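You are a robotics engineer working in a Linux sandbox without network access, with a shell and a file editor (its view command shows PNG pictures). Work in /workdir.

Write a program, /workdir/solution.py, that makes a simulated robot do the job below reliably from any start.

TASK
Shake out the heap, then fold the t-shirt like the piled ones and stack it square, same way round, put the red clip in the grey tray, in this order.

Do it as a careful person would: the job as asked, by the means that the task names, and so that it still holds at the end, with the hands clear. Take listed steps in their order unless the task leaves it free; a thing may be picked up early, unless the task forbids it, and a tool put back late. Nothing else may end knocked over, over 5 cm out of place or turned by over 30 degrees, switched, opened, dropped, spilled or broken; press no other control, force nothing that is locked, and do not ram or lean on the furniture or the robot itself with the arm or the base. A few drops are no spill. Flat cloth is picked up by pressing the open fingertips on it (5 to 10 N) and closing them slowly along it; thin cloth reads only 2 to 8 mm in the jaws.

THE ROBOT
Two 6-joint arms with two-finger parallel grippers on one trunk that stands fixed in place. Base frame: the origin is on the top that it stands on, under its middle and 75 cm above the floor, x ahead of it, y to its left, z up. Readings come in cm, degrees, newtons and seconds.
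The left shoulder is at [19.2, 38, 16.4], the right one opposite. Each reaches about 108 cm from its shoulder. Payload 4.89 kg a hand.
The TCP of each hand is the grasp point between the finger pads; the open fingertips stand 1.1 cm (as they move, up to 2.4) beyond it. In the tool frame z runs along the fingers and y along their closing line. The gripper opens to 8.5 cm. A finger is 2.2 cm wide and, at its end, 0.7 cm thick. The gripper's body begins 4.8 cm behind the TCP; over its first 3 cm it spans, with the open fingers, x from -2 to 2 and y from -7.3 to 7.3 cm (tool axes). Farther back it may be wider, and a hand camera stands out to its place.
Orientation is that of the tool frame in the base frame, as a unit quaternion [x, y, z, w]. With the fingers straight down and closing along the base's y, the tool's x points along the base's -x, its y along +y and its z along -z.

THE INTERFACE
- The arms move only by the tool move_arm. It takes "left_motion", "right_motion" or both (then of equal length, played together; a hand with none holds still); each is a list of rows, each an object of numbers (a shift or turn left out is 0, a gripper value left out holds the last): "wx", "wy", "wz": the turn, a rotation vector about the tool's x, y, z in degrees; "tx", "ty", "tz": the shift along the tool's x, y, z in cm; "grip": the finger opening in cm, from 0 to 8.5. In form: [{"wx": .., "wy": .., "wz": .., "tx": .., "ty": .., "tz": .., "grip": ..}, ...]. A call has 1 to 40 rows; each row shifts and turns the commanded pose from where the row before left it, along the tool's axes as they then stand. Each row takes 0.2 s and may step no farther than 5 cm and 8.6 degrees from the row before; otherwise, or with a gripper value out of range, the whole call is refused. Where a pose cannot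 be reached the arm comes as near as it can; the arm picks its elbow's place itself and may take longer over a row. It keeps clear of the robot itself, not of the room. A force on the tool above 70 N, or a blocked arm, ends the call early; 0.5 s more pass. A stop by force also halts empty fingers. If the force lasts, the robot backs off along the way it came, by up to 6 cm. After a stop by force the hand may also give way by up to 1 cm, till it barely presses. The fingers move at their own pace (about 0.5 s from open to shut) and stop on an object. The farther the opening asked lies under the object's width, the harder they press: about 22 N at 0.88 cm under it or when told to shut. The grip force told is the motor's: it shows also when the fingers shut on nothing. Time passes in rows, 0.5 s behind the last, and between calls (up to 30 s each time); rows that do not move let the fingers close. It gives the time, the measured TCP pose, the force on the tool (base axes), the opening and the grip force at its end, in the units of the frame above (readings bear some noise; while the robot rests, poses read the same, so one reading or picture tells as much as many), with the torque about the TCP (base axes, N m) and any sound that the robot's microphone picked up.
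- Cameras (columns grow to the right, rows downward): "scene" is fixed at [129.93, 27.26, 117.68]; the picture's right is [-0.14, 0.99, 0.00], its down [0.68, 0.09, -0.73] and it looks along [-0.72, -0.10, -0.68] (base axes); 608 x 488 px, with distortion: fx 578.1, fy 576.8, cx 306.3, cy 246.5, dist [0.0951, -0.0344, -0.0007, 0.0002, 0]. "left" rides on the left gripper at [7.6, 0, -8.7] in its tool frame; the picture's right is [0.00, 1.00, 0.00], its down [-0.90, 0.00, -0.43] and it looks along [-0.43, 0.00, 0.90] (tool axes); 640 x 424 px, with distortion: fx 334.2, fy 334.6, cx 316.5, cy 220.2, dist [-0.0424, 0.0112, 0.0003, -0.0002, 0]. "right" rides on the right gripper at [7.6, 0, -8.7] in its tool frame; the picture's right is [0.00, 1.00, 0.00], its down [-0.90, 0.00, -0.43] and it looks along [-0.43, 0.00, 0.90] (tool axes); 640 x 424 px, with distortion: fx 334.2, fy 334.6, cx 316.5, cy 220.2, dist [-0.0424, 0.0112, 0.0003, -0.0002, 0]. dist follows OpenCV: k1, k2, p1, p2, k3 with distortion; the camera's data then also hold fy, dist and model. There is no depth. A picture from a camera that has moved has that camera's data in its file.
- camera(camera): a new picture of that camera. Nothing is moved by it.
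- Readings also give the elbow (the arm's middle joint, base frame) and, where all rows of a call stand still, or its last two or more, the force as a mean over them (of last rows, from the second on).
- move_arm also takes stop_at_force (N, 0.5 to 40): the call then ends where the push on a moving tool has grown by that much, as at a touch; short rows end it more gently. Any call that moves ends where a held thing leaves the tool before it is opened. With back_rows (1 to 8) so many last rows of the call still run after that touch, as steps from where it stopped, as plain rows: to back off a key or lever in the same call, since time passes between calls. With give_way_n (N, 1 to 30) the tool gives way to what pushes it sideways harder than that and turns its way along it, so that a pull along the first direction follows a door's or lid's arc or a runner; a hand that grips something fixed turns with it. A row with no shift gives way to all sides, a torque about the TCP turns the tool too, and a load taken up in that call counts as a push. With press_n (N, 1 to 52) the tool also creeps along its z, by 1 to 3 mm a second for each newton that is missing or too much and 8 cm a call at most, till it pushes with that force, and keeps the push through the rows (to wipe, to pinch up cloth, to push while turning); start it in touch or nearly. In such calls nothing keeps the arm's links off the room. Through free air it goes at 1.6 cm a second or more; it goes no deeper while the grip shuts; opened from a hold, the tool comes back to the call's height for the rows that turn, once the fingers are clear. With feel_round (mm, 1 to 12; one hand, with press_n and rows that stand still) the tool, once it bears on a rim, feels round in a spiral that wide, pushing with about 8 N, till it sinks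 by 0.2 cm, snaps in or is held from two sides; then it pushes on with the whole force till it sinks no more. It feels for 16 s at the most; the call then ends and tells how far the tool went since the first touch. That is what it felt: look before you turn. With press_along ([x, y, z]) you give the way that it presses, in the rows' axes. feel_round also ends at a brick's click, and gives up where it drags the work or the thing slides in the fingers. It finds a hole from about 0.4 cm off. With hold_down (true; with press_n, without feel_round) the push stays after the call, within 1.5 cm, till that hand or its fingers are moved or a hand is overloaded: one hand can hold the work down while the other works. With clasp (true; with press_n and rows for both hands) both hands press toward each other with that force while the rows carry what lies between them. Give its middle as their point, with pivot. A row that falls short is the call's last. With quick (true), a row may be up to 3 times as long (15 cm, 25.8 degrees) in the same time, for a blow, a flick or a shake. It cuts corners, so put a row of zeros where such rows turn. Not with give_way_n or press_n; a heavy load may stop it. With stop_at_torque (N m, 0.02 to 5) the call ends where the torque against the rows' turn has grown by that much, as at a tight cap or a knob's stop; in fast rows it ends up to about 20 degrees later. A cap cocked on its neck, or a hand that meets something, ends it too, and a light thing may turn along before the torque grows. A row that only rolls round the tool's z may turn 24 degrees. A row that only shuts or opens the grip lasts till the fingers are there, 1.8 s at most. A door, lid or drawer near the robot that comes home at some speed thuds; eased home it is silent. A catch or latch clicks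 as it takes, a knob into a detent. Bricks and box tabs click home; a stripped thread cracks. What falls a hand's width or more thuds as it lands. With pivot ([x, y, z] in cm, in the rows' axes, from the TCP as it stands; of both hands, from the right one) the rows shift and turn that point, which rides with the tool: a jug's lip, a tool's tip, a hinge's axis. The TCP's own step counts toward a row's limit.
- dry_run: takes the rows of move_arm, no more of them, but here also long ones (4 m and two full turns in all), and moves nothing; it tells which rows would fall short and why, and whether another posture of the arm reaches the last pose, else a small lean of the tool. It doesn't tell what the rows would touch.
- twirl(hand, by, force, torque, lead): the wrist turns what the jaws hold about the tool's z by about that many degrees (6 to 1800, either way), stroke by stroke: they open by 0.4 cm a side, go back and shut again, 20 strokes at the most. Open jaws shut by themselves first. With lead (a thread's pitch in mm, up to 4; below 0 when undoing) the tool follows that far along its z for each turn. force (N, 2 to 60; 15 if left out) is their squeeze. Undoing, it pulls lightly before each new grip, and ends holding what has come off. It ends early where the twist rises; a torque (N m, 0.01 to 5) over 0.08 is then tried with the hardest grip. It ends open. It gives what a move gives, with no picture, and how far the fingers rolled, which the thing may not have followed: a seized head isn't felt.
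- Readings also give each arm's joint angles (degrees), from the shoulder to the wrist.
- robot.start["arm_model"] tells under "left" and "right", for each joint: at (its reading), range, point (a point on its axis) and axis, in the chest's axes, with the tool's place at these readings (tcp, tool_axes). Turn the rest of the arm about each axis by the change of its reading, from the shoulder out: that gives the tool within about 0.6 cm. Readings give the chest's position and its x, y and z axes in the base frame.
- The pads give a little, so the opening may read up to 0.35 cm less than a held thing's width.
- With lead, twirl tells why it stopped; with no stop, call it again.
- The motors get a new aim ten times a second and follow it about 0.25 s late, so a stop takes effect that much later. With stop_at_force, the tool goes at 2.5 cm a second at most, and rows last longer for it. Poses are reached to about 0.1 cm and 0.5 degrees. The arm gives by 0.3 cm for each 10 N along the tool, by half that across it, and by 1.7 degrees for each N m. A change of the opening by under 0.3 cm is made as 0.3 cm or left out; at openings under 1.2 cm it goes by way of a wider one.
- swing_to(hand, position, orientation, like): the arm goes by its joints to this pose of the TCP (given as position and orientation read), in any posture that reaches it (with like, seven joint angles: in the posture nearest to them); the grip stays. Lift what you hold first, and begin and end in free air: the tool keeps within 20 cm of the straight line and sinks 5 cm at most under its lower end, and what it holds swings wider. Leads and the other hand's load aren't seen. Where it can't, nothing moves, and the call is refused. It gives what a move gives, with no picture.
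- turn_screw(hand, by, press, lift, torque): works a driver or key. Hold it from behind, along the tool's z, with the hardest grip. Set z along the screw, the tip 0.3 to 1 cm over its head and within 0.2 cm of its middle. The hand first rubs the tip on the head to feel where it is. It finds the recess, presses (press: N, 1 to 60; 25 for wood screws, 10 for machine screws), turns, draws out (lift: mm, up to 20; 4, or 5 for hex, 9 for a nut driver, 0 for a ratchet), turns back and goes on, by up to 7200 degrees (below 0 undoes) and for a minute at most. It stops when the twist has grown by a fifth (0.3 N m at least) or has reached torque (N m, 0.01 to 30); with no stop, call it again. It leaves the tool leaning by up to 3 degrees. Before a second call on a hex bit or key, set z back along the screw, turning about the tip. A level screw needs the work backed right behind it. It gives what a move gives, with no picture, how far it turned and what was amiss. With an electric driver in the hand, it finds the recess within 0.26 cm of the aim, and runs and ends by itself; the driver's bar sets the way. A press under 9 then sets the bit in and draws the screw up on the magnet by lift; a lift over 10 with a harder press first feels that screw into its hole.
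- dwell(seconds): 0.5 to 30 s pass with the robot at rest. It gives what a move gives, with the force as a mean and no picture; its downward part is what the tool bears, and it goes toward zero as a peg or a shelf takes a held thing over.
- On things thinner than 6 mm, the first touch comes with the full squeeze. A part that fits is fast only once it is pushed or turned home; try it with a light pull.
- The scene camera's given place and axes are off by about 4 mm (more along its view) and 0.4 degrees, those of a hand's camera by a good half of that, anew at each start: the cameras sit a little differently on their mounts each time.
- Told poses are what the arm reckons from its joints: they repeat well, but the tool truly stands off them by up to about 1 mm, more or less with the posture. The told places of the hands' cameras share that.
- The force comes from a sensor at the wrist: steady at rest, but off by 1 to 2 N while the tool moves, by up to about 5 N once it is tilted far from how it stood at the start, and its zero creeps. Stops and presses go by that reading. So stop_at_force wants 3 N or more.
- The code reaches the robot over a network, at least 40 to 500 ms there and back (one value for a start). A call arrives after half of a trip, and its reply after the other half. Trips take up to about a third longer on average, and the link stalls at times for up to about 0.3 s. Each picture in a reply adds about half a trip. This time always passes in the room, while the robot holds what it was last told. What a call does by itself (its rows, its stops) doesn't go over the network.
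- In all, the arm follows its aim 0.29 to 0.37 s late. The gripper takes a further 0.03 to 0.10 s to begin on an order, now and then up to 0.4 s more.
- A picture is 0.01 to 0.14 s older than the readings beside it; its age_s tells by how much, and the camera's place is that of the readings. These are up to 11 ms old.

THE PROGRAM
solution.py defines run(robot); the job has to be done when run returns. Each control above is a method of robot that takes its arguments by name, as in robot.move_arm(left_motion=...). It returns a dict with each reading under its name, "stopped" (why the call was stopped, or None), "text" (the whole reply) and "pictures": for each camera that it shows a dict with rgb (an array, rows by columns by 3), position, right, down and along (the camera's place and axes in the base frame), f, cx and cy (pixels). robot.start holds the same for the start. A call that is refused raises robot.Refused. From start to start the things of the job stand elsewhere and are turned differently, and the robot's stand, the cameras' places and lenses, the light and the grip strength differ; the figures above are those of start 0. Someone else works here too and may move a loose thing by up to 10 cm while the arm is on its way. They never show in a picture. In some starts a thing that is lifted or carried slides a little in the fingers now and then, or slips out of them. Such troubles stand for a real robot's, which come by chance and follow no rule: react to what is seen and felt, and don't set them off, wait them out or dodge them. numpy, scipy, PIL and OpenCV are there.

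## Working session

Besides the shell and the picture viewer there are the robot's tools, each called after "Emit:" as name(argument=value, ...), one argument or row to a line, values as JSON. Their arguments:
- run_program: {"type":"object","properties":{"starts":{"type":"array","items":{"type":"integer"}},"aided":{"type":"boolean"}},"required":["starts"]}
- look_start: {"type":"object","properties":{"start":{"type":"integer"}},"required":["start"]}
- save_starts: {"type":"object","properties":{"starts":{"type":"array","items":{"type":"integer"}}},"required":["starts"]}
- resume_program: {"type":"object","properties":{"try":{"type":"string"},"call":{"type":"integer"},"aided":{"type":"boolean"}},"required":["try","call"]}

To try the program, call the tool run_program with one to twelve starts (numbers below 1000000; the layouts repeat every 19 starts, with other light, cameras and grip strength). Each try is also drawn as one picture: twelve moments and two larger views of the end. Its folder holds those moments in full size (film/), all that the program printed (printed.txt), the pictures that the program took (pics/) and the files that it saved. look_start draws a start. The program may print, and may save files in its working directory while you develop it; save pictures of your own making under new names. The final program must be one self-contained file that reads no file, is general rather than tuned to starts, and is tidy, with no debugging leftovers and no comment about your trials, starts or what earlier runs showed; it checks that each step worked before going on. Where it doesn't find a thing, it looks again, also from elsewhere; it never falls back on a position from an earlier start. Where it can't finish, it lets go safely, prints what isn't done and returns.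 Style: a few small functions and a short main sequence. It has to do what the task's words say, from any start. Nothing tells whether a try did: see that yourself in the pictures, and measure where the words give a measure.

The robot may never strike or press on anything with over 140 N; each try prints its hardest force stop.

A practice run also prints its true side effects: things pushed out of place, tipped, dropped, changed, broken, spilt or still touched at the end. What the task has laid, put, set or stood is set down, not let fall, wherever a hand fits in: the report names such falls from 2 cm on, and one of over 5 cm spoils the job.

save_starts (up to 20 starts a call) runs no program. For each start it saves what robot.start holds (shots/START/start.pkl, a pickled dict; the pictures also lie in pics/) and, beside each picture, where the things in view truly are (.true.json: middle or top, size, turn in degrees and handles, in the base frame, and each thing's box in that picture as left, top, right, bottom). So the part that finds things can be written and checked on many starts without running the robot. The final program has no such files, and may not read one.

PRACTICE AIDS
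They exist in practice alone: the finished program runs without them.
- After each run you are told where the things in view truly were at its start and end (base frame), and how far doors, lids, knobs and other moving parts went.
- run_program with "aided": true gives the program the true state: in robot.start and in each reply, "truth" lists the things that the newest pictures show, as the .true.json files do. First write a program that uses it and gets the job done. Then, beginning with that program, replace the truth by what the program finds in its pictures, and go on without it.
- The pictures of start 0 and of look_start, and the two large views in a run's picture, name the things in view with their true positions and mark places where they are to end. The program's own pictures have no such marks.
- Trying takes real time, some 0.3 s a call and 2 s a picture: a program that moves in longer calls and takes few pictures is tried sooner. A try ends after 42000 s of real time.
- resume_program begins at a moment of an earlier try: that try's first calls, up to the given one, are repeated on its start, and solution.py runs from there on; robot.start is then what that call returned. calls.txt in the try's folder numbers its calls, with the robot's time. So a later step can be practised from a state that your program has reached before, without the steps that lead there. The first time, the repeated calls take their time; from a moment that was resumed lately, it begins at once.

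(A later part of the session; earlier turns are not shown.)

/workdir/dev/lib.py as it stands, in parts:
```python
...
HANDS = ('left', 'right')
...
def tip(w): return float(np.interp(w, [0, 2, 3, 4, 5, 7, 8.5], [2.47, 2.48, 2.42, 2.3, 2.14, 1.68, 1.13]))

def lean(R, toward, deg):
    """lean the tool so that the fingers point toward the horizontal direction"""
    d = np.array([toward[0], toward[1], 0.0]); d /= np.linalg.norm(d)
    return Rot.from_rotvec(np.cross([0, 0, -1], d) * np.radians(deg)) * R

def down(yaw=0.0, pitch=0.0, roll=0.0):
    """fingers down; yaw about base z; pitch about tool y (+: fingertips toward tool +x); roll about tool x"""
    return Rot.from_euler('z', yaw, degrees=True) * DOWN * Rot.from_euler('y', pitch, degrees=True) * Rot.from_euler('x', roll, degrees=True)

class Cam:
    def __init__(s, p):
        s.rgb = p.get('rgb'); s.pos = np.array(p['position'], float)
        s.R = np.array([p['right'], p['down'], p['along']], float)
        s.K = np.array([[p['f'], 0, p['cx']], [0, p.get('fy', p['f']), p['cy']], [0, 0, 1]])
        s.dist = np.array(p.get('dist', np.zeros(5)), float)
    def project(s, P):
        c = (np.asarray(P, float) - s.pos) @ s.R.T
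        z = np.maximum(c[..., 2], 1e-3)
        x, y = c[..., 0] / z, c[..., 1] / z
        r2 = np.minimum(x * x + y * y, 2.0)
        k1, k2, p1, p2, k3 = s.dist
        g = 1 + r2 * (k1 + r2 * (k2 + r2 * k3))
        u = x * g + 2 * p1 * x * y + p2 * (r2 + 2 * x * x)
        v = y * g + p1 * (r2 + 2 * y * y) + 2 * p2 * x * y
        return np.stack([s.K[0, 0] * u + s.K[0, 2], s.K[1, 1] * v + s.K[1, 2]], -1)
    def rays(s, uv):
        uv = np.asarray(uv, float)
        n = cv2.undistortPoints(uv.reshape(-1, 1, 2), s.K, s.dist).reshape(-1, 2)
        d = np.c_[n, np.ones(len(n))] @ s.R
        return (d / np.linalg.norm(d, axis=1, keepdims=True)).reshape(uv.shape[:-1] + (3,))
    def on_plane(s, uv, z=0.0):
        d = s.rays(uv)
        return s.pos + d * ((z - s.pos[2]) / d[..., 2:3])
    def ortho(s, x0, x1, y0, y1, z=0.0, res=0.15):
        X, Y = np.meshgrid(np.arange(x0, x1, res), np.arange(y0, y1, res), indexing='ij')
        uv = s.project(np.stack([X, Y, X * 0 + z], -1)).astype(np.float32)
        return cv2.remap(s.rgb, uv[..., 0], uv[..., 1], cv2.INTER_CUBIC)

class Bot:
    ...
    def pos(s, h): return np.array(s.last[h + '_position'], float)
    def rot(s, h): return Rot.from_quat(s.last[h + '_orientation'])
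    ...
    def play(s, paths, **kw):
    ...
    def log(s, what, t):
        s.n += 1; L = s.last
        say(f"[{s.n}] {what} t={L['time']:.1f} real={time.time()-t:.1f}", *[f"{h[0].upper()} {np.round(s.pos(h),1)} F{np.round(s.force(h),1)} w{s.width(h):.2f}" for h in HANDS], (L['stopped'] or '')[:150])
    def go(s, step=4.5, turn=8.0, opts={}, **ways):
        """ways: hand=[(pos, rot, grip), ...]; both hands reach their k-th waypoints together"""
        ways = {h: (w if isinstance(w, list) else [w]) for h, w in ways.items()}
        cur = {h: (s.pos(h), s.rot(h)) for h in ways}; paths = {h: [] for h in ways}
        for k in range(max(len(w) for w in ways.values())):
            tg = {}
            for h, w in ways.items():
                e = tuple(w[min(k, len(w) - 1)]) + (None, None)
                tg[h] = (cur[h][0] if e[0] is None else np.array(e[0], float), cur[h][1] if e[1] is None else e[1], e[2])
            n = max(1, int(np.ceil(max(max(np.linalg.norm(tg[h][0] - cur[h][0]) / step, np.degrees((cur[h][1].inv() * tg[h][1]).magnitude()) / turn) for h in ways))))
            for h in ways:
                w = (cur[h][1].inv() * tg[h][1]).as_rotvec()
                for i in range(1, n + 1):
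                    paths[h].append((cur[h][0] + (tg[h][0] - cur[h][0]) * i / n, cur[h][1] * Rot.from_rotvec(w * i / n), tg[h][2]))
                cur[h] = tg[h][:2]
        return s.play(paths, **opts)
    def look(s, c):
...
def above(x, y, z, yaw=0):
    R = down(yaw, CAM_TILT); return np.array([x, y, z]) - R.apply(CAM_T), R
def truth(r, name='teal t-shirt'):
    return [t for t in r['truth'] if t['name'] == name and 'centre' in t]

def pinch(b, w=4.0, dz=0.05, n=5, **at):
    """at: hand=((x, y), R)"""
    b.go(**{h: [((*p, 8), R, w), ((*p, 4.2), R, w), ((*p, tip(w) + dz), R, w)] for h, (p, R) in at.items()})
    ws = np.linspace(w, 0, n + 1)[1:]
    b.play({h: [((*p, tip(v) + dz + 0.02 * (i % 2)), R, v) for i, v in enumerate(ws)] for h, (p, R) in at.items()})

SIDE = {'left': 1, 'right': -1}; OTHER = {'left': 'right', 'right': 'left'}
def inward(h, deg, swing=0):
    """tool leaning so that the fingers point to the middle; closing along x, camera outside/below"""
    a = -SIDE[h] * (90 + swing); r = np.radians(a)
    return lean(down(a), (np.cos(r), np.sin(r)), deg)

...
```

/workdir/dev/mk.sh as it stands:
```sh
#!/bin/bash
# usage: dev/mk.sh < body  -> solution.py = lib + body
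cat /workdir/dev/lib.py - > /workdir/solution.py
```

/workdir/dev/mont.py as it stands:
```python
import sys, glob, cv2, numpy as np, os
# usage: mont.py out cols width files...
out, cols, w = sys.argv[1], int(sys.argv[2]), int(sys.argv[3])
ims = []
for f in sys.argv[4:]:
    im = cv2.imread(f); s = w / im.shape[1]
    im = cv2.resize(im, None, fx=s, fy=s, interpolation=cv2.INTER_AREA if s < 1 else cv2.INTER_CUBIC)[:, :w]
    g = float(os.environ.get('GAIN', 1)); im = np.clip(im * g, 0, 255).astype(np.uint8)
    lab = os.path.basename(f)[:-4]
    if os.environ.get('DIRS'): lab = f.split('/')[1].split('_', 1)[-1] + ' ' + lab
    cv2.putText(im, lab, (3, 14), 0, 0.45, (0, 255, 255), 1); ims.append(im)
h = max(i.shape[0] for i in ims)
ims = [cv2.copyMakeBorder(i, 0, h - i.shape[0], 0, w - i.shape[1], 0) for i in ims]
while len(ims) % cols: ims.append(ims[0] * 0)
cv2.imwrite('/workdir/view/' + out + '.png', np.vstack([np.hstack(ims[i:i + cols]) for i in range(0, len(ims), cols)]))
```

View /workdir/view/a.png

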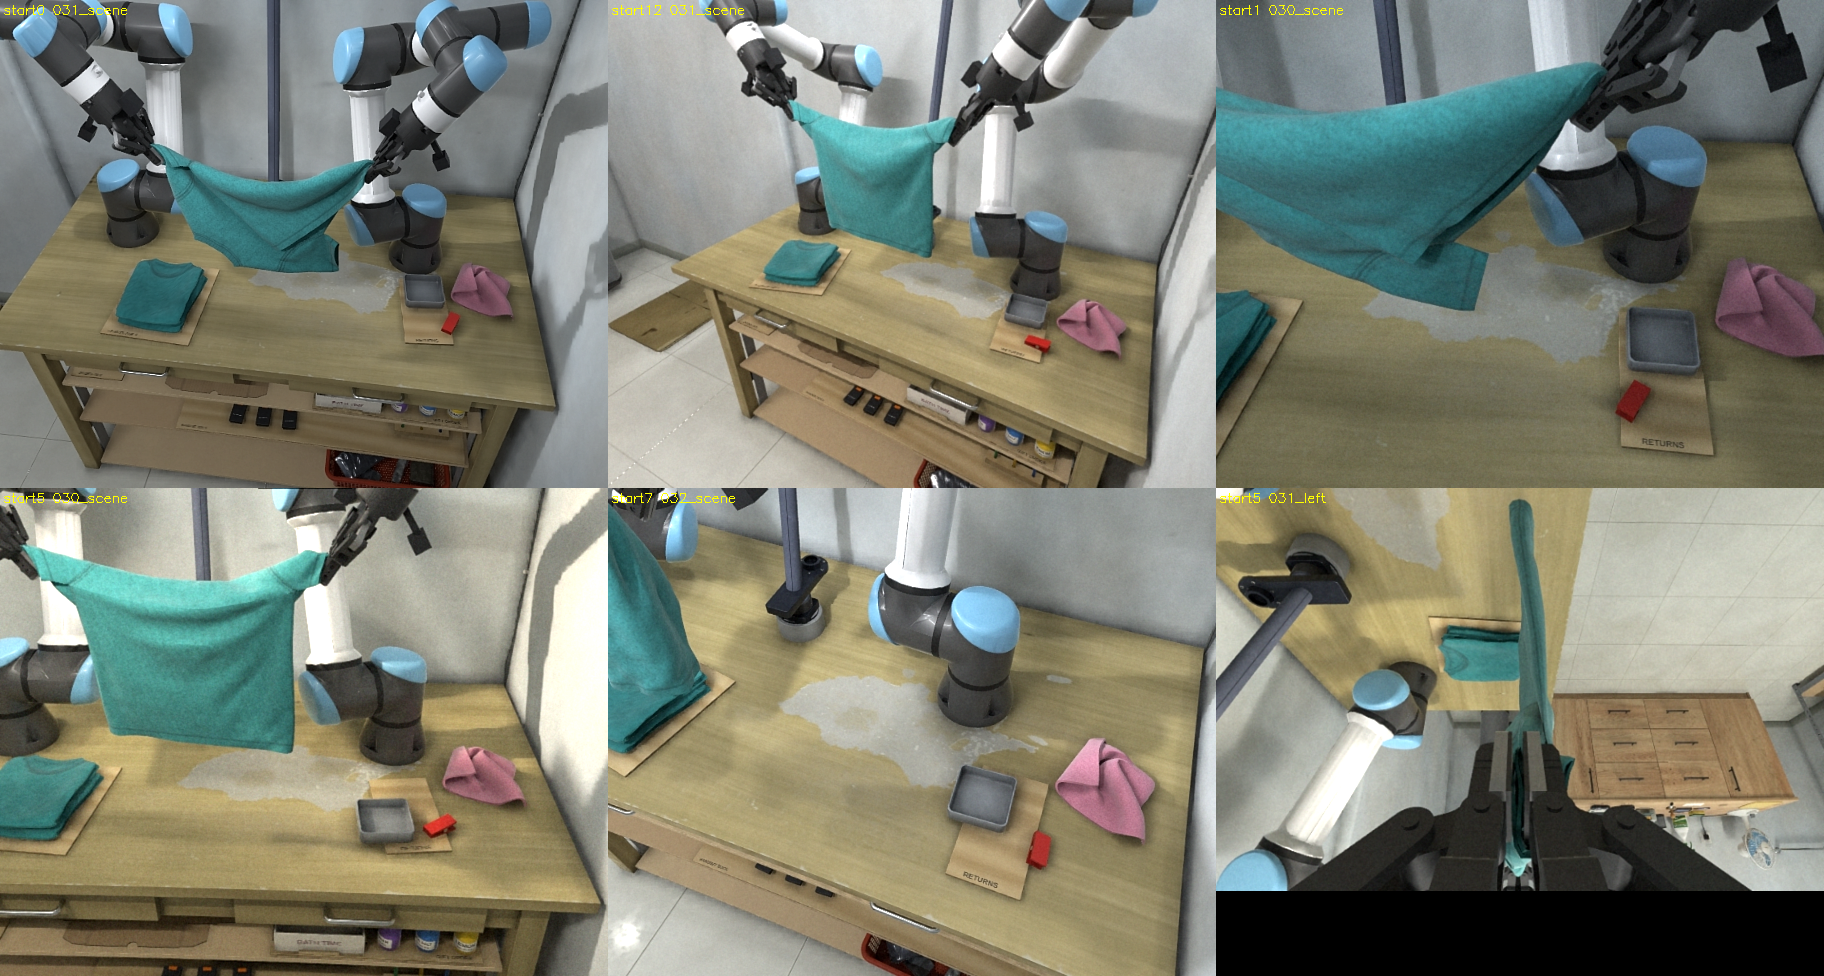

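```bash
cd /workdir; sed -n 4,20p runs/007_start4/log.txt | cut -c1-220; DIRS=1 GAIN=1.4 python3 dev/mont.py a 3 560 $(for s in 4 1; do ls runs/007_start$s/pics/*right.png | sed -n 2,4p; done) $(ls runs/007_start5/pics/*left.png | sed -n 2,4p)
```

```text
[4] move t=12.3 real=7.0 L [37.3  7.9 63.8] F[ 1.8 -0.8 -1. ] w0.48 R [47.  -9.4 38. ] F[ 2.  -2.  -0.5] w8.52 
[5] cam right t=12.3 real=1.1 L [37.3  7.9 63.8] F[ 1.8 -0.8 -1. ] w0.48 R [47.  -9.4 38. ] F[ 2.  -2.  -0.5] w8.52 
    {'own_corners': [[33.2, 5.7, 39.1], [37.1, 5.9, 49.7], [34.3, -3.4, 42.2], [34.3, 12.7, 34.5]], 'neck': [42.3, 6.2, 40.3], 'lies_open': 0.13, 'top_z': 65.3, 'centre': [37.1, 5.3, 49.8]}
[6] move t=13.8 real=11.1 L [37.3  7.9 63.8] F[ 1.9 -0.8 -1.3] w0.48 R [ 37.4 -12.   38. ] F[ 1.6 -1.1 -1.1] w6.51 
[7] cam right t=13.8 real=1.1 L [37.3  7.9 63.8] F[ 1.9 -0.8 -1.3] w0.48 R [ 37.4 -12.   38. ] F[ 1.6 -1.1 -1.1] w6.51 
    {'own_corners': [[32.9, 5.8, 39.2], [37.0, 5.9, 49.7], [34.0, -3.1, 42.2], [35.1, 12.8, 34.4]], 'neck': [42.3, 6.0, 40.2], 'lies_open': 0.14, 'top_z': 65.3, 'centre': [37.1, 5.4, 49.8]}
lowest [34.5 10.9 33.8] gap 0.11 L 30.2
[8] move t=15.8 real=15.8 L [37.3  7.9 63.8] F[ 1.8 -0.6 -1. ] w0.48 R [34.4 10.9 35. ] F[ 1.2 -1.9 -1. ] w6.51 
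[9] cam right t=15.8 real=1.1 L [37.3  7.9 63.8] F[ 1.8 -0.6 -1. ] w0.48 R [34.4 10.9 35. ] F[ 1.2 -1.9 -1. ] w6.51 
    {'own_corners': [[33.2, 8.8, 39.3], [37.3, 6.8, 49.8], [33.8, 6.4, 41.8], [36.2, 14.6, 34.7]], 'neck': [43.6, 6.4, 40.4], 'lies_open': 0.12, 'top_z': 65.1, 'centre': [37.3, 6.8, 49.8]}
[10] move t=17.2 real=15.0 L [37.3  7.9 63.8] F[ 1.8 -0.7 -1.1] w0.48 R [34.5 11.  35.2] F[ 0.7 -0.9 -1. ] w0.00 
[11] move t=18.1 real=8.3 L [37.3  7.9 63.8] F[ 1.9 -0.7 -1. ] w0.48 R [34.5 10.9 35.1] F[ 0.5 -1.  -1.2] w0.00 
[12] move t=21.1 real=30.8 L [37.  27.  58.8] F[ 2.1 -0.8 -0.9] w0.48 R [36.9  8.3 72. ] F[ 0.7 -0.4 -1.4] w0.00 
[13] move t=22.3 real=9.4 L [37.  27.  58.9] F[ 2.1 -0.8 -0.3] w7.05 R [36.9  8.2 72. ] F[ 0.3 -0.5 -1. ] w0.00 
[14] move t=25.0 real=9.6 L [47.  25.2 27.9] F[ 2.8 -1.1 -0.9] w7.05 R [36.9  8.2 72. ] F[ 1.  -0.5 -1.2] w0.00 
[15] move t=25.8 real=0.6 L [47.  25.4 28. ] F[ 2.6 -1.3 -1.2] w7.05 R [36.9  8.2 72. ] F[ 0.7 -0.3 -1.1] w0.00 
[16] cam scene t=25.8 real=0.8 L [47.  25.4 28. ] F[ 2.6 -1.3 -1.2] w7.05 R [36.9  8.2 72. ] F[ 0.7 -0.3 -1.1] w0.00 
```

View /workdir/view/a.png

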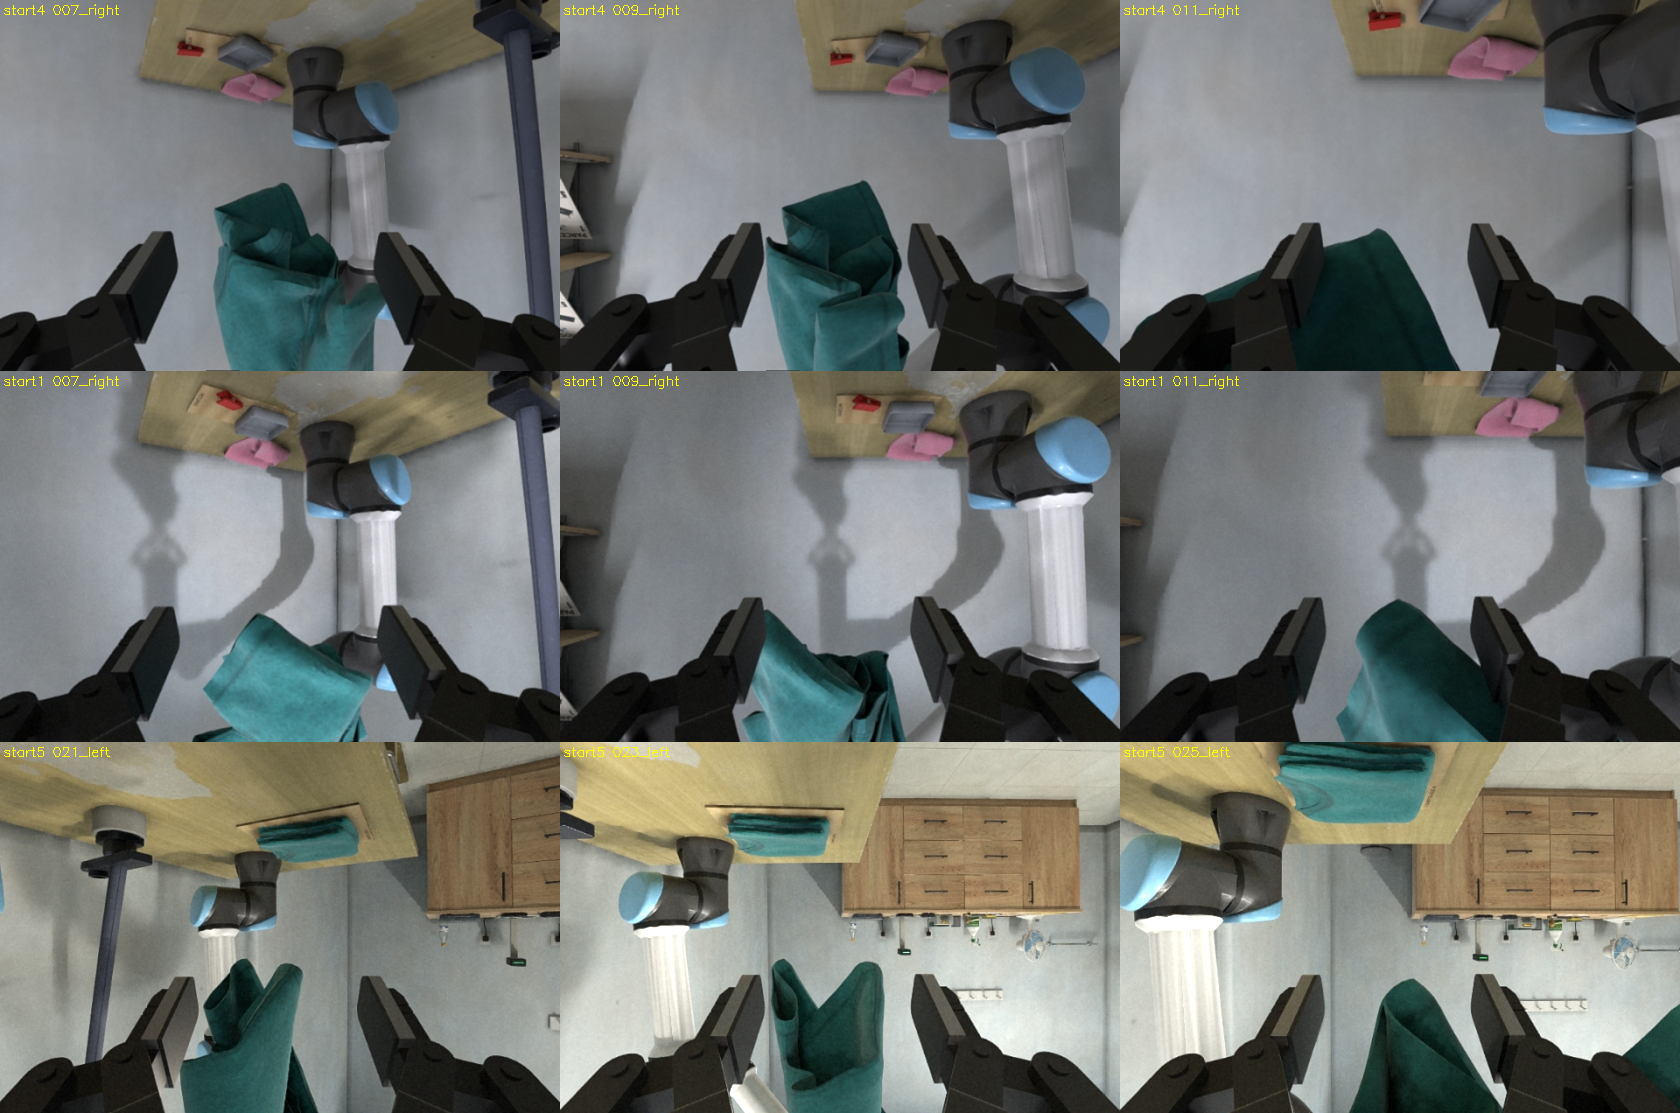

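```bash
cd /workdir
dev/mk.sh <<'EOF'
def run(robot):
    b = Bot(robot)
    s = (b.pos('left')[1] - b.pos('right')[1]) / 2 + 0.5; yc = 9
    def pair(x, z, s, R): return {h: ((x, yc + SIDE[h] * s, z), R(h)) for h in HANDS}
    def seq(*ps): return {h: [p[h] for p in ps] for h in HANDS}
    R = lambda h: inward(h, 25)
    b.go(**seq(pair(22, 36, s, R), pair(24, 30, s, R), pair(51, 4, s, R)), step=3.5)
    b.go(**{h: (b.pos(h) + (0, 0, 0.05), None, 4) for h in HANDS})
    b.go(left=[(b.pos('left') + (0, 3, 8),), ((45, 40, 25), down(-90))], right=[(b.pos('right') + (0, -3, 8),), above(33, 9, 52, 90)])
    c = b.look('right'); T = truth(b.last)[0]
    H = sorted([np.array(p[:2]) for p in T['own_corners'][:2]], key=lambda p: -p[1])
    Rl = lean(down(-90), (-1, 0), 15)
    b.go(right=((30, -8, 20), down(90)), left=((35, 25, 18), Rl))
    pinch(b, w=3.5, dz=0.15, left=(H[0] + (1.5, -1.5), Rl), right=(H[1] + (1.5, 1.5), down(90)))
    s = (b.pos('left')[1] - b.pos('right')[1]) / 2 + 0.3
    V = lambda h: down(-SIDE[h] * 90)
    b.go(**seq(pair(36, 25, s, V), pair(40, 50, s, V)))
    b.look('scene')
    W = lambda h: lean(V(h), (-1, 0), 25)
    b.go(**seq(pair(56, 44, s, V), pair(15, 4, s, W)), step=3.5)
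    b.go(**{h: (b.pos(h) + (0, 0, 0.05), None, 4) for h in HANDS})
    b.go(left=[(b.pos('left') + (2, 0, 6),), ((40, 28, 15), down(-90)), ((48, 40, 25), down(-90))], right=[(b.pos('right') + (2, 0, 6),), ((35, -8, 20), down(90)), above(33, 9, 52, 90)])
    b.look('right'); b.look('scene')
EOF
```

```text
(no output)
```

Emit:
resume_program(
  try="007_start5",
  call=27,
  aided=true,
)

```text
start 5: the program ran to its end; ended at 66 s after 14 calls; force stops 0; side effects: none; picture: runs/008_start5/film.png
truly, at the start (base frame, cm): teal t-shirt middle [26.9, 10.1, 3.7], its own corners (two of the hem, then the upper outer ends) [[18.9, 10.1, 0.2], [26.3, 11.3, 0.1], [31.8, 0.7, 0.1], [21.5, 18.3, 0.1]], the middle of its top edge [35.2, 8.8, 0.5], 19% lying open; red clip middle [34.6, 49.0, 1.6], turned 120.0 degrees; grey tray top [34.0, 38.6, 1.0], turned 4.0 degrees; clip tray middle [34.0, 38.6, 2.0], turned 4.0 degrees; returns board middle [29.6, 43.5, 0.3], turned 97.0 degrees; washcloth middle [17.0, 59.8, 2.2], its own corners [[18.1, 64.6, 0.3], [10.9, 55.8, 0.3], [20.4, 57.7, 3.9], [26.3, 66.8, 0.3]], 28% lying open; folded teal t-shirt middle [28.8, -29.5, 3.7], turned 86.0 degrees; folded teal t-shirt middle [28.9, -28.3, 1.6], turned 84.0 degrees; stock board middle [29.5, -29.1, 0.3], turned 85.0 degrees
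truly, at the end (base frame, cm): teal t-shirt middle [19.6, 12.1, 1.1], its own corners (two of the hem, then the upper outer ends) [[43.2, 9.4, 1.2], [21.5, 28.9, 1.9], [15.1, 32.0, 0.1], [16.0, -13.5, 0.1]], the middle of its top edge [11.4, 11.3, 0.2], 62% lying open; red clip middle [34.6, 49.0, 1.6], turned 120.0 degrees; grey tray top [34.0, 38.6, 1.0], turned 4.0 degrees; clip tray middle [34.0, 38.6, 2.0], turned 4.0 degrees; returns board middle [29.6, 43.5, 0.3], turned 97.0 degrees; right drawer of the table middle [30.2, 34.0, -9.5], slid to 0.0 (shut 0.0, open 31.0); washcloth middle [17.0, 59.8, 2.2], its own corners [[18.1, 64.6, 0.3], [10.9, 55.8, 0.3], [20.4, 57.7, 3.9], [26.3, 66.8, 0.3]], 28% lying open
truly, parts that move: right drawer of the table slides from 0 (shut) to 310 (open) mm: 0 at the start, 0 to 0 on the way, 0 at the end; brown mailer right inner wall turns from 90 (shut) to 0 (open) degrees: 0 at the start, 0 to 0 on the way, 0 at the end; brown mailer right wall top turns from 90 (shut) to 0 (open) degrees: 0 at the start, 0 to 0 on the way, 0 at the end; brown mailer right outer wall turns from 90 (shut) to 0 (open) degrees: -0 at the start, -0 to -0 on the way, -0 at the end; brown mailer right front ear turns from 90 (shut) to 0 (open) degrees: -0 at the start, -0 to -0 on the way, -0 at the end; left drawer of the table slides from 0 (shut) to 310 (open) mm: 0 at the start, 0 to 0 on the way, 0 at the end; brown mailer front wall turns from 90 (shut) to 0 (open) degrees: 0 at the start, 0 to 0 on the way, 0 at the end
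```

```bash
cd /workdir; cut -c1-220 runs/008_start5/log.txt; ls runs/008_start5/pics/*.png | tail -5; GAIN=1.1 python3 dev/mont.py a 2 700 $(ls runs/008_start5/pics/*.png | tail -4)
```

```text
[1] move t=39.9 real=24.0 L [28.5 29.6 42.5] F[-1.3 -1.4  0.7] w0.41 R [ 30.1 -14.1  42.4] F[ 0.2 -1.2  0.1] w0.24 stopped in row 7 (right hand): the arm was blocked (upper arm on something outside); the commanded pose i
[2] move t=41.3 real=13.0 L [28.5 29.6 42.5] F[-1.3 -1.1  1. ] w4.00 R [ 30.2 -14.1  42.4] F[ 0.  -1.4  0.2] w4.05 
[3] move t=43.9 real=4.2 L [45. 40. 25.] F[0.1 0.2 0.1] w4.00 R [33.  12.2 40.8] F[-0.3 -0.7 -2.1] w4.05 
[4] cam right t=43.9 real=0.7 L [45. 40. 25.] F[0.1 0.2 0.1] w4.00 R [33.  12.2 40.8] F[-0.3 -0.7 -2.1] w4.05 
    {'own_corners': [[30.7, -6.3, 0.2], [32.6, 20.8, 0.4], [30.6, 30.0, 0.1], [30.1, -14.6, 0.6]], 'neck': [32.1, 8.2, 2.8], 'lies_open': 0.28, 'top_z': 6.0, 'centre': [32.1, 7.7, 1.9]}
[5] move t=46.3 real=1.5 L [35.  25.  17.9] F[1.1 0.1 0.2] w4.00 R [29.9 -8.1 20.2] F[ 0.5 -1.  -0.8] w4.05 
[6] move t=48.9 real=23.5 L [34.2 19.3  3. ] F[ 0.7  0.3 16.9] w3.73 R [32.1 -4.8  3. ] F[-3.7 -1.1 15.2] w3.75 
[7] move t=51.7 real=123.3 L [34.  19.2  3.2] F[-7.1  0.3 36.7] w1.35 R [32.4 -4.8  3.2] F[-1.6 -2.4 32.5] w0.59 
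[8] move t=54.7 real=98.1 L [39.2 21.3 49. ] F[ 0.1 -0.2 -0.8] w0.76 R [39.7 -3.1 48.9] F[-0.5 -0.1 -1.8] w0.41 
[9] cam scene t=54.7 real=3.4 L [39.2 21.3 49. ] F[ 0.1 -0.2 -0.8] w0.76 R [39.7 -3.1 48.9] F[-0.5 -0.1 -1.8] w0.41 
    {'own_corners': [[40.9, 8.1, 17.1], [43.6, 24.8, 37.0], [39.8, 30.9, 41.6], [37.8, -12.3, 42.4]], 'neck': [36.9, 10.5, 43.3], 'lies_open': 0.18, 'top_z': 48.7, 'centre': [39.7, 11.8, 40.1]}
[10] move t=60.5 real=144.8 L [15.1 21.3  4. ] F[ 2.1 -0.8  1.6] w0.73 R [15.  -3.2  4. ] F[ 0.9 -0.1  0.6] w0.41 
[11] move t=61.8 real=29.4 L [15.1 21.3  4. ] F[1.2 0.1 0.4] w4.00 R [15.  -3.2  4.1] F[ 1.1 -0.7  1. ] w4.00 
[12] move t=65.7 real=26.8 L [47.9 40.2 24.9] F[ 0.2 -0.1 -0.3] w4.05 R [33.1 12.  40.8] F[ 0.9 -1.2 -1.5] w4.00 
[13] cam right t=65.7 real=1.2 L [47.9 40.2 24.9] F[ 0.2 -0.1 -0.3] w4.05 R [33.1 12.  40.8] F[ 0.9 -1.2 -1.5] w4.00 
    {'own_corners': [[43.2, 9.4, 1.2], [21.5, 28.9, 1.9], [15.1, 32.0, 0.1], [16.0, -13.5, 0.1]], 'neck': [11.4, 11.3, 0.2], 'lies_open': 0.62, 'top_z': 4.1, 'centre': [19.6, 12.1, 1.1]}
[14] cam scene t=65.7 real=0.7 L [47.9 40.2 24.9] F[ 0.2 -0.1 -0.3] w4.05 R [33.1 12.  40.8] F[ 0.9 -1.2 -1.5] w4.00 
    {'own_corners': [[43.2, 9.4, 1.2], [21.5, 28.9, 1.9], [15.1, 32.0, 0.1], [16.0, -13.5, 0.1]], 'neck': [11.4, 11.3, 0.2], 'lies_open': 0.62, 'top_z': 4.1, 'centre': [19.6, 12.1, 1.1]}
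runs/008_start5/pics/034_right.png
runs/008_start5/pics/039_right.png
runs/008_start5/pics/046_scene.png
runs/008_start5/pics/052_right.png
runs/008_start5/pics/053_scene.png
```

View /workdir/view/a.png

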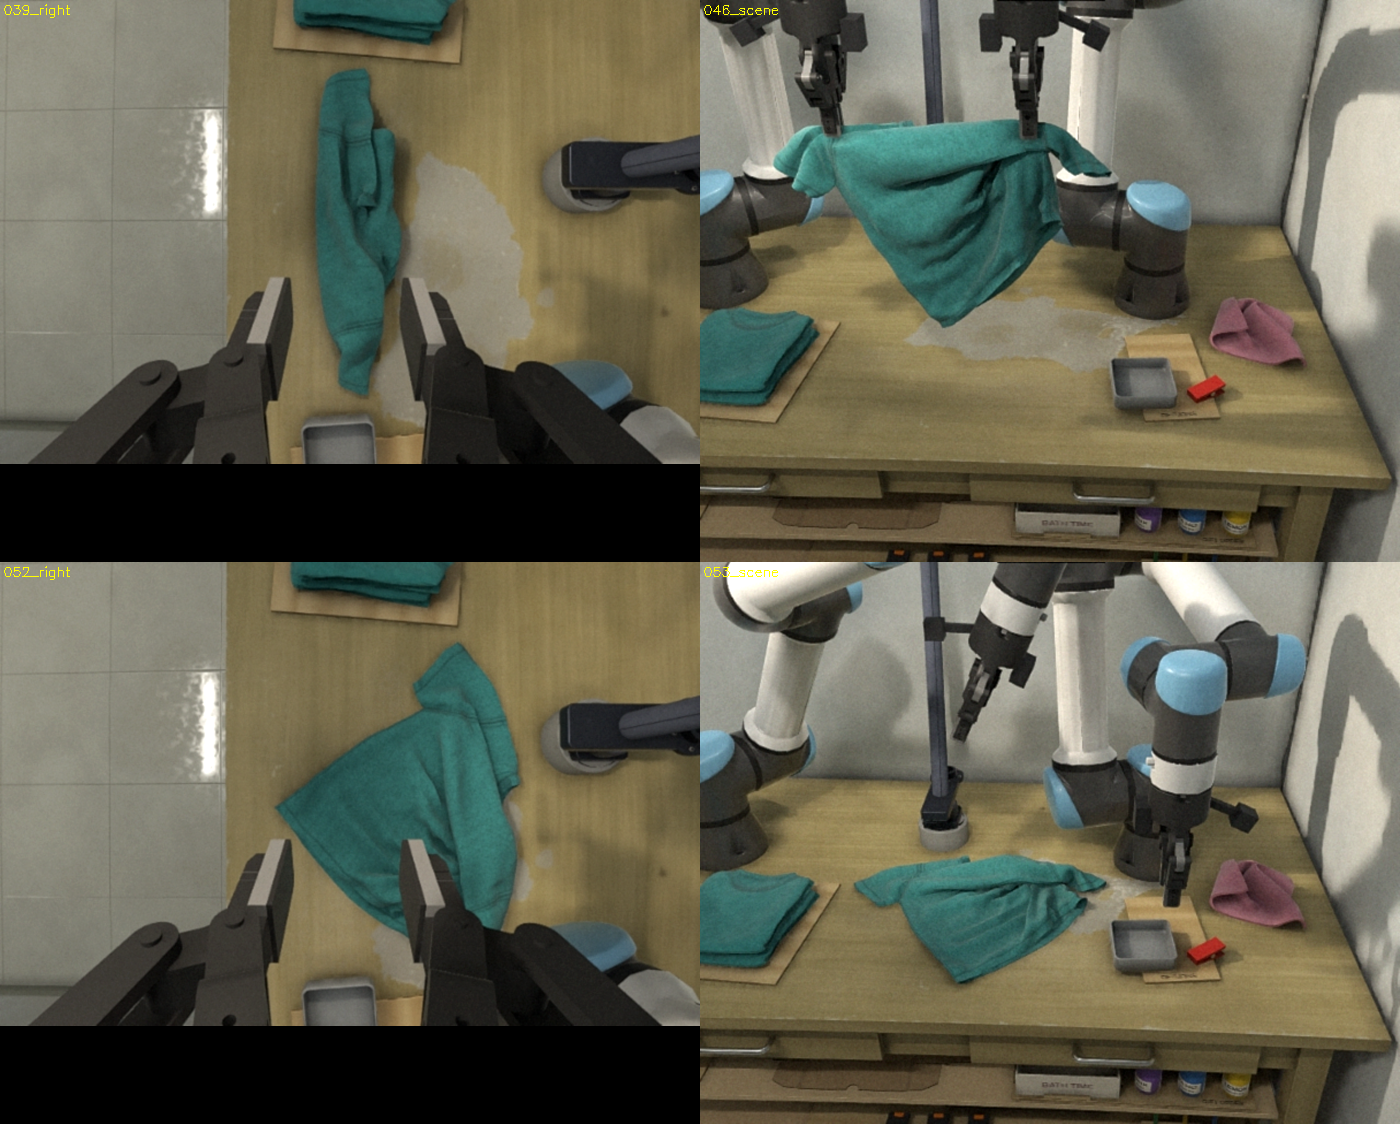

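```bash
cd /workdir; cat > dev/t2.py <<'EOF'
import sys; sys.path.insert(0,'dev')
from lib import *; from kin import *
print(ik('right',(30.1,-14.1,42.4),inward('right',29)), ik('left',(28.6,19.9,21),down(-90)))
ys=list(range(-45,31,5))
print('min x (right arm; mirror for left) for back>-21.5;  y=',ys)
for name,R in (('vert',down(90)),('in25',inward('right',25)),('back25',lean(down(0),(-1,0),25)),('back45',lean(down(0),(-1,0),45)),('out25',lean(down(90),(0,-1),25))):
  for z in (3,10,20,30,45,60):
    row=[]
    for y in ys:
        x=60
        while x>4:
            r=ik('right',(x-1,y,z),R)
            if x<45 and (r is None or r[1]<-21.5 or np.linalg.norm(r[2]['w1']-(6,-42,16.4))<18): break
            x-=1
        row.append(x)
    print(f'{name:7s}{z:3d}',' '.join(f'{v:3d}' for v in row))
EOF
python3 dev/t2.py
```

```text
(array([  7., -31., 106.,  79.,  61., -82.]), np.float64(-24.1), {'elbow': array([-16., -45.,  53.]), 'w1': array([ 22., -40.,  63.]), 'w2': array([ 30., -26.,  64.])}) (array([ 19., -27., 131., 103.,  90., -71.]), np.float64(-24.2), {'elbow': array([-12.,  48.,  54.]), 'w1': array([24., 36., 45.]), 'w2': array([29., 20., 45.])})
min x (right arm; mirror for left) for back>-21.5;  y= [-45, -40, -35, -30, -25, -20, -15, -10, -5, 0, 5, 10, 15, 20, 25, 30]
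vert     3  35  35  34  32  29  24  13   4   4   4   4   4   4   4   4   4
vert    10  29  32  32  30  29  26  21   4   4   4   4   4   4   4   4   4
vert    20  34  36  36  34  33  32  28  21   4   4   4   4   4   4   4   4
vert    30  34  37  37  35  34  33  30  25   4   4   4   4   4   4   4   4
vert    45  19  33  34  32  32  31  28  20   4   4   4   4   4   4  44  44
vert    60  19  20  18  21  21  19   4   4   4   4  44  44  44  44  44  44
in25     3  29  32  34  34  34  33  31  27  20   4   4   4   4   4   4   4
in25    10   8  17  28  32  32  29  27  22  10   4   4   4   4   4   4   4
in25    20   8  17  33  36  35  34  32  30  26   4   4   4   4   4   4   4
in25    30   8  17  33  37  37  35  34  33  30  23   4   4   4   4   4   4
in25    45   8  17  19  33  34  33  33  32  29  23   4   4   4   4   4   4
in25    60   8  17  19  20  18  23  24  24  20   4   4   4   4  44  44  44
back25   3  23  22  21  19  15  10   4   4   4   4   4   4   4   4   4   4
back25  10  19  22  22  20  19  16  11   4   4   4   4   4   4   4   4   4
back25  20  23  25  25  23  22  21  18  10   4   4   4   4   4   4   4   4
back25  30  23  26  26  24  23  22  19  14   4   4   4   4   4   4   4  44
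back25  45   9  21  22  20  20  19  16   8   4   4   4   4  44  44  44  44
back25  60   9   9   8   7   8   6  44  44  44  44  44  44  44  44  44  44
back45   3  16  15  13  12   9   4   4   4   4   4   4   4   4   4   4   4
back45  10   9  12  12  10   9   6   4   4   4   4   4   4   4   4   4  44
back45  20  13  16  16  14  13  11   8   4   4   4   4   4   4   4   4  44
back45  30  14  17  17  15  14  13  10   4   4   4   4   4   4  44  44  44
back45  45   4  13  14  12  12  11   8   4   4   4  44  44  44  44  44  44
back45  60   4   4  44  44  44  44  44  44  44  44  44  44  44  44  44  44
out25    3  35  33  30  24   4   4   4   4   4   4   4   4   4   4   4   4
out25   10  30  29  28  26  21   4   4   4   4   4   4   4   4   4   4  44
out25   20  35  33  33  31  28  20   4   4   4   4   4   4   4   4   4  44
out25   30  37  35  34  33  30  24   4   4   4   4   4   4   4   4  44  44
out25   45  35  33  32  31  27   4   4   4   4   4   4  44  44  44  44  44
out25   60  26  23  22  19   4   4   4   4  44  44  44  44  44  44  44  44
```

```bash
cd /workdir; python3 - <<'EOF'
s=open('dev/lib.py').read()
s=s.replace("class Cam:",'''def elbow_room(hand, p, R):
    """How far (cm) the elbow stays from the wall behind, or the wrist from the shoulder, whichever is less."""
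    flip = np.array([1, -1 if hand == 'left' else 1, 1])
    z = R.apply([0, 0, 1]) * flip
    d = p * flip - 24.2 * z - (6, -42, 16.4)
    r = np.hypot(d[0], d[1])
    if r < 14: return r - 30
    q = np.arctan2(d[1], d[0]) - np.arcsin(13.3 / r)
    u = np.array([np.cos(q), np.sin(q), 0]); n = np.array([-u[1], u[0], 0])
    a = np.cross(z, n); w = d - 10 * a / np.linalg.norm(a)
    f, h = w @ u, w[2]; D = np.hypot(f, h)
    if D < 12: return D - 17
    rise = np.arctan2(h, f) + np.arccos(min(1, (42.5**2 + D * D - 39.2**2) / (85 * D)))
    back = 6 + 42.5 * np.cos(rise) * u[0] + min(-4 * n[0], 18 * n[0]) - 6.2 * abs(u[0])
    return min(back + 21.5, D - 17)

def back_lean(R, deg): return Rot.from_euler('y', deg, degrees=True) * R

def keep_clear(hand, path):
    need = []; lam = 0
    for p, R, _ in path:
        lam = max(0, lam - 6)
        while lam < 60 and elbow_room(hand, p, back_lean(R, lam)) < 0: lam += 2
        need.append(lam)
    i = np.arange(len(path))
    need = (np.array(need)[None] - 4 * abs(i[:, None] - i[None])).max(1)
    return [(p, back_lean(R, l), g) for (p, R, g), l in zip(path, need)]

def subdivide(start, paths, step=4.9, turn=8.4):
    out = {h: [] for h in paths}; cur = dict(start)
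    for k in range(len(next(iter(paths.values())))):
        w = {h: (cur[h][1].inv() * paths[h][k][1]).as_rotvec() for h in paths}
        n = int(np.ceil(max(1e-6, *(max(np.linalg.norm(paths[h][k][0] - cur[h][0]) / step, np.degrees(np.linalg.norm(w[h])) / turn) for h in paths))))
        for h in paths:
            p, R, g = paths[h][k]
            out[h] += [(cur[h][0] + (p - cur[h][0]) * i / n, cur[h][1] * Rot.from_rotvec(w[h] * i / n), g) for i in range(1, n + 1)]
            cur[h] = (p, R)
    return out

class Cam:''',1)
s=s.replace("        return s.play(paths, **opts)","""        paths = subdivide({h: (s.pos(h), s.rot(h)) for h in ways}, {h: keep_clear(h, v) for h, v in paths.items()})
        s.play(paths, **opts)
        if s.last['stopped'] and not opts: raise RuntimeError(s.last['stopped'])
        for h in ways:
            if np.linalg.norm(s.pos(h) - cur[h][0]) > 1.5 and not opts: raise RuntimeError(f'short {h} {cur[h][0]} ' + s.last['text'][-400:])""")
s=s.replace("def go(s, step=4.5, turn=8.0","def go(s, step=4.8, turn=8.0")
open('dev/lib.py','w').write(s)
EOF
python3 - <<'EOF'
import sys; sys.path.insert(0,'/workdir/dev')
from lib import *
print(back_lean(down(0),25).apply([0,0,1]), elbow_room('right',np.array((30.1,-14.1,42.4)),inward('right',29)))
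EOF
dev/mk.sh <<'EOF'
def run(robot):
    b = Bot(robot)
    s = (b.pos('left')[1] - b.pos('right')[1]) / 2 + 0.5; yc = 9
    def pair(x, z, s, R): return {h: ((x, yc + SIDE[h] * s, z), R(h)) for h in HANDS}
    def seq(*ps): return {h: [p[h] for p in ps] for h in HANDS}
    R = lambda h: inward(h, 15)
    b.go(**seq(pair(25, 36, s, R), pair(25, 31, s, R), pair(51, 4, s, R)), step=3.5)
    b.go(**{h: (b.pos(h) + (0, 0, 0.05), None, 4) for h in HANDS})
    b.go(left=[(b.pos('left') + (0, 3, 8),), ((45, 40, 25), down(-90))], right=[(b.pos('right') + (0, -3, 8),), (*above(33, 9, 52, 0), 8.5)])
    c = b.look('right'); T = truth(b.last)[0]
    H = sorted([np.array(p[:2]) for p in T['own_corners'][:2]], key=lambda p: -p[1])
    Rl = lean(down(-90), (0, 1), 10)
    b.go(right=((30, -8, 20), down(90)), left=((35, 25, 18), Rl))
    pinch(b, w=3.5, dz=0.15, left=(H[0] + (1.2, -1.5), Rl), right=(H[1] + (1.2, 1.5), down(90)))
    s = (b.pos('left')[1] - b.pos('right')[1]) / 2 + 0.3
    V = lambda h: down(-SIDE[h] * 90)
    b.go(**seq(pair(36, 25, s, V), pair(40, 50, s, V)))
    b.look('scene')
    b.go(**seq(pair(54, 46, s, V), pair(13, 4, s, V)), step=3.5)
    b.go(**{h: (b.pos(h) + (0, 0, 0.05), None, 4) for h in HANDS})
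    b.go(left=[(b.pos('left') + (2, 0, 6),), ((40, 28, 15), down(-90)), ((48, 40, 25), down(-90))], right=[(b.pos('right') + (2, 0, 6),), ((35, -8, 20), down(90)), (*above(38, 9, 52, 0), 8.5)])
    b.look('right'); b.look('scene')
EOF
```

```text
[-0.42261826  0.         -0.90630779] -2.6143647208775214
```

Emit:
resume_program(
  try="007_start5",
  call=27,
  aided=true,
)

```text
start 5: the program ran to its end; ended at 75 s after 14 calls; force stops 0; side effects: none; picture: runs/009_start5/film.png
truly, at the start (base frame, cm): teal t-shirt middle [26.9, 10.1, 3.7], its own corners (two of the hem, then the upper outer ends) [[18.9, 10.1, 0.2], [26.3, 11.3, 0.1], [31.8, 0.7, 0.1], [21.5, 18.3, 0.1]], the middle of its top edge [35.2, 8.8, 0.5], 19% lying open; red clip middle [34.6, 49.0, 1.6], turned 120.0 degrees; grey tray top [34.0, 38.6, 1.0], turned 4.0 degrees; clip tray middle [34.0, 38.6, 2.0], turned 4.0 degrees; returns board middle [29.6, 43.5, 0.3], turned 97.0 degrees; washcloth middle [17.0, 59.8, 2.2], its own corners [[18.1, 64.6, 0.3], [10.9, 55.8, 0.3], [20.4, 57.7, 3.9], [26.3, 66.8, 0.3]], 28% lying open; folded teal t-shirt middle [28.8, -29.5, 3.7], turned 86.0 degrees; folded teal t-shirt middle [28.9, -28.3, 1.6], turned 84.0 degrees; stock board middle [29.5, -29.1, 0.3], turned 85.0 degrees
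truly, at the end (base frame, cm): teal t-shirt middle [32.9, 9.7, 0.5], its own corners (two of the hem, then the upper outer ends) [[11.8, -7.7, 0.6], [9.9, 24.4, 0.2], [37.8, 27.7, 0.1], [41.3, -7.3, 0.1]], the middle of its top edge [52.2, 10.9, -1.2], 93% lying open; red clip middle [34.6, 49.0, 1.6], turned 120.0 degrees; grey tray top [34.0, 38.6, 1.0], turned 4.0 degrees; clip tray middle [34.0, 38.6, 2.0], turned 4.0 degrees; returns board middle [29.6, 43.5, 0.3], turned 97.0 degrees; right drawer of the table middle [30.2, 34.0, -9.5], slid to 0.0 (shut 0.0, open 31.0); washcloth middle [17.0, 59.8, 2.2], its own corners [[18.1, 64.6, 0.3], [10.9, 55.8, 0.3], [20.4, 57.7, 3.9], [26.3, 66.8, 0.3]], 28% lying open
truly, parts that move: right drawer of the table slides from 0 (shut) to 310 (open) mm: 0 at the start, 0 to 0 on the way, 0 at the end; left drawer of the table slides from 0 (shut) to 310 (open) mm: 0 at the start, 0 to 0 on the way, 0 at the end; brown mailer front wall turns from 90 (shut) to 0 (open) degrees: 0 at the start, 0 to 0 on the way, 0 at the end; brown mailer left front ear turns from 90 (shut) to 0 (open) degrees: -0 at the start, -0 to -0 on the way, -0 at the end; brown mailer right front ear turns from 90 (shut) to 0 (open) degrees: -0 at the start, -0 to -0 on the way, -0 at the end; brown mailer right outer wall turns from 90 (shut) to 0 (open) degrees: -0 at the start, -0 to -0 on the way, -0 at the end; brown mailer right wall top turns from 90 (shut) to 0 (open) degrees: 0 at the start, 0 to 0 on the way, 0 at the end
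```

```bash
cd /workdir; cut -c1-220 runs/009_start5/log.txt;  GAIN=1.1 python3 dev/mont.py a 2 700 $(ls runs/009_start5/pics/*.png | tail -4)
```

```text
[1] move t=41.9 real=58.9 L [50.9 30.9  4. ] F[-0.8 -0.4  0.6] w0.41 R [ 50.7 -13.1   3.9] F[ 0.  -1.5 -0.6] w0.24 
[2] move t=43.1 real=13.9 L [50.9 30.9  4.1] F[-0.4 -0.5  0.5] w4.00 R [ 50.8 -13.1   4. ] F[ 0.2 -0.7 -0.5] w4.05 
[3] move t=46.9 real=25.6 L [45.  40.1 25. ] F[ 0.6 -0.3 -0.4] w4.00 R [36.   8.8 40.8] F[ 1.2 -1.8 -0.8] w8.53 
[4] cam right t=46.9 real=0.9 L [45.  40.1 25. ] F[ 0.6 -0.3 -0.4] w4.00 R [36.   8.8 40.8] F[ 1.2 -1.8 -0.8] w8.53 
    {'own_corners': [[25.0, -6.1, 0.6], [25.2, 25.4, 0.2], [51.1, 29.7, -4.9], [51.3, -13.6, -1.8]], 'neck': [42.4, 9.7, 0.6], 'lies_open': 0.64, 'top_z': 3.3, 'centre': [43.9, 9.1, 0.1]}
[5] move t=50.3 real=2.9 L [35.  25.1 17.9] F[ 1.   1.  -0.4] w4.00 R [29.9 -7.9 20.1] F[ 0.2  0.  -0.9] w8.53 
[6] move t=52.1 real=7.8 L [26.3 23.8  2.7] F[0.2 0.7 2.5] w3.51 R [26.1 -4.6  2.6] F[ 0.  -0.7  1.7] w3.51 
[7] move t=59.5 real=102.9 L [26.5 23.9  2.8] F[ 2.1 -1.1  5.8] w0.73 R [26.3 -4.5  2.7] F[ 2.3 -1.   3.4] w0.76 
[8] move t=62.7 real=34.5 L [40.1 23.6 49.6] F[ 0.  -0.1 -0.6] w0.32 R [40.2 -5.7 49.7] F[ 0.5 -0.1 -1.7] w0.24 
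[9] cam scene t=62.7 real=1.5 L [40.1 23.6 49.6] F[ 0.  -0.1 -0.6] w0.32 R [40.2 -5.7 49.7] F[ 0.5 -0.1 -1.7] w0.24 
    {'own_corners': [[40.1, -7.5, 48.1], [40.1, 24.7, 47.2], [39.6, 28.2, 13.0], [40.0, -9.7, 12.1]], 'neck': [41.1, 8.6, 6.7], 'lies_open': 0.15, 'top_z': 48.9, 'centre': [41.0, 8.6, 25.9]}
[10] move t=68.1 real=54.6 L [12.9 23.6  4.1] F[ 1.6 -0.4  0. ] w0.32 R [13.2 -5.5  3.9] F[ 0.8 -0.7 -0.9] w0.24 
[11] move t=69.8 real=23.9 L [12.9 23.7  4.2] F[1.9 0.2 0.1] w4.00 R [13.2 -5.6  4. ] F[ 1.  -0.4 -0.5] w4.05 
[12] move t=74.6 real=18.3 L [48.  39.9 25. ] F[ 0.2 -0.3 -0.2] w4.00 R [41.   9.1 40.8] F[ 0.8 -1.1 -1. ] w8.53 
[13] cam right t=74.6 real=1.3 L [48.  39.9 25. ] F[ 0.2 -0.3 -0.2] w4.00 R [41.   9.1 40.8] F[ 0.8 -1.1 -1. ] w8.53 
    {'own_corners': [[11.8, -7.7, 0.6], [9.9, 24.4, 0.2], [37.8, 27.7, 0.1], [41.3, -7.3, 0.1]], 'neck': [52.2, 10.9, -1.2], 'lies_open': 0.93, 'top_z': 3.4, 'centre': [32.9, 9.7, 0.5]}
[14] cam scene t=74.6 real=0.8 L [48.  39.9 25. ] F[ 0.2 -0.3 -0.2] w4.00 R [41.   9.1 40.8] F[ 0.8 -1.1 -1. ] w8.53 
    {'own_corners': [[11.8, -7.7, 0.6], [9.9, 24.4, 0.2], [37.8, 27.7, 0.1], [41.3, -7.3, 0.1]], 'neck': [52.2, 10.9, -1.2], 'lies_open': 0.93, 'top_z': 3.4, 'centre': [32.9, 9.7, 0.5]}
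```

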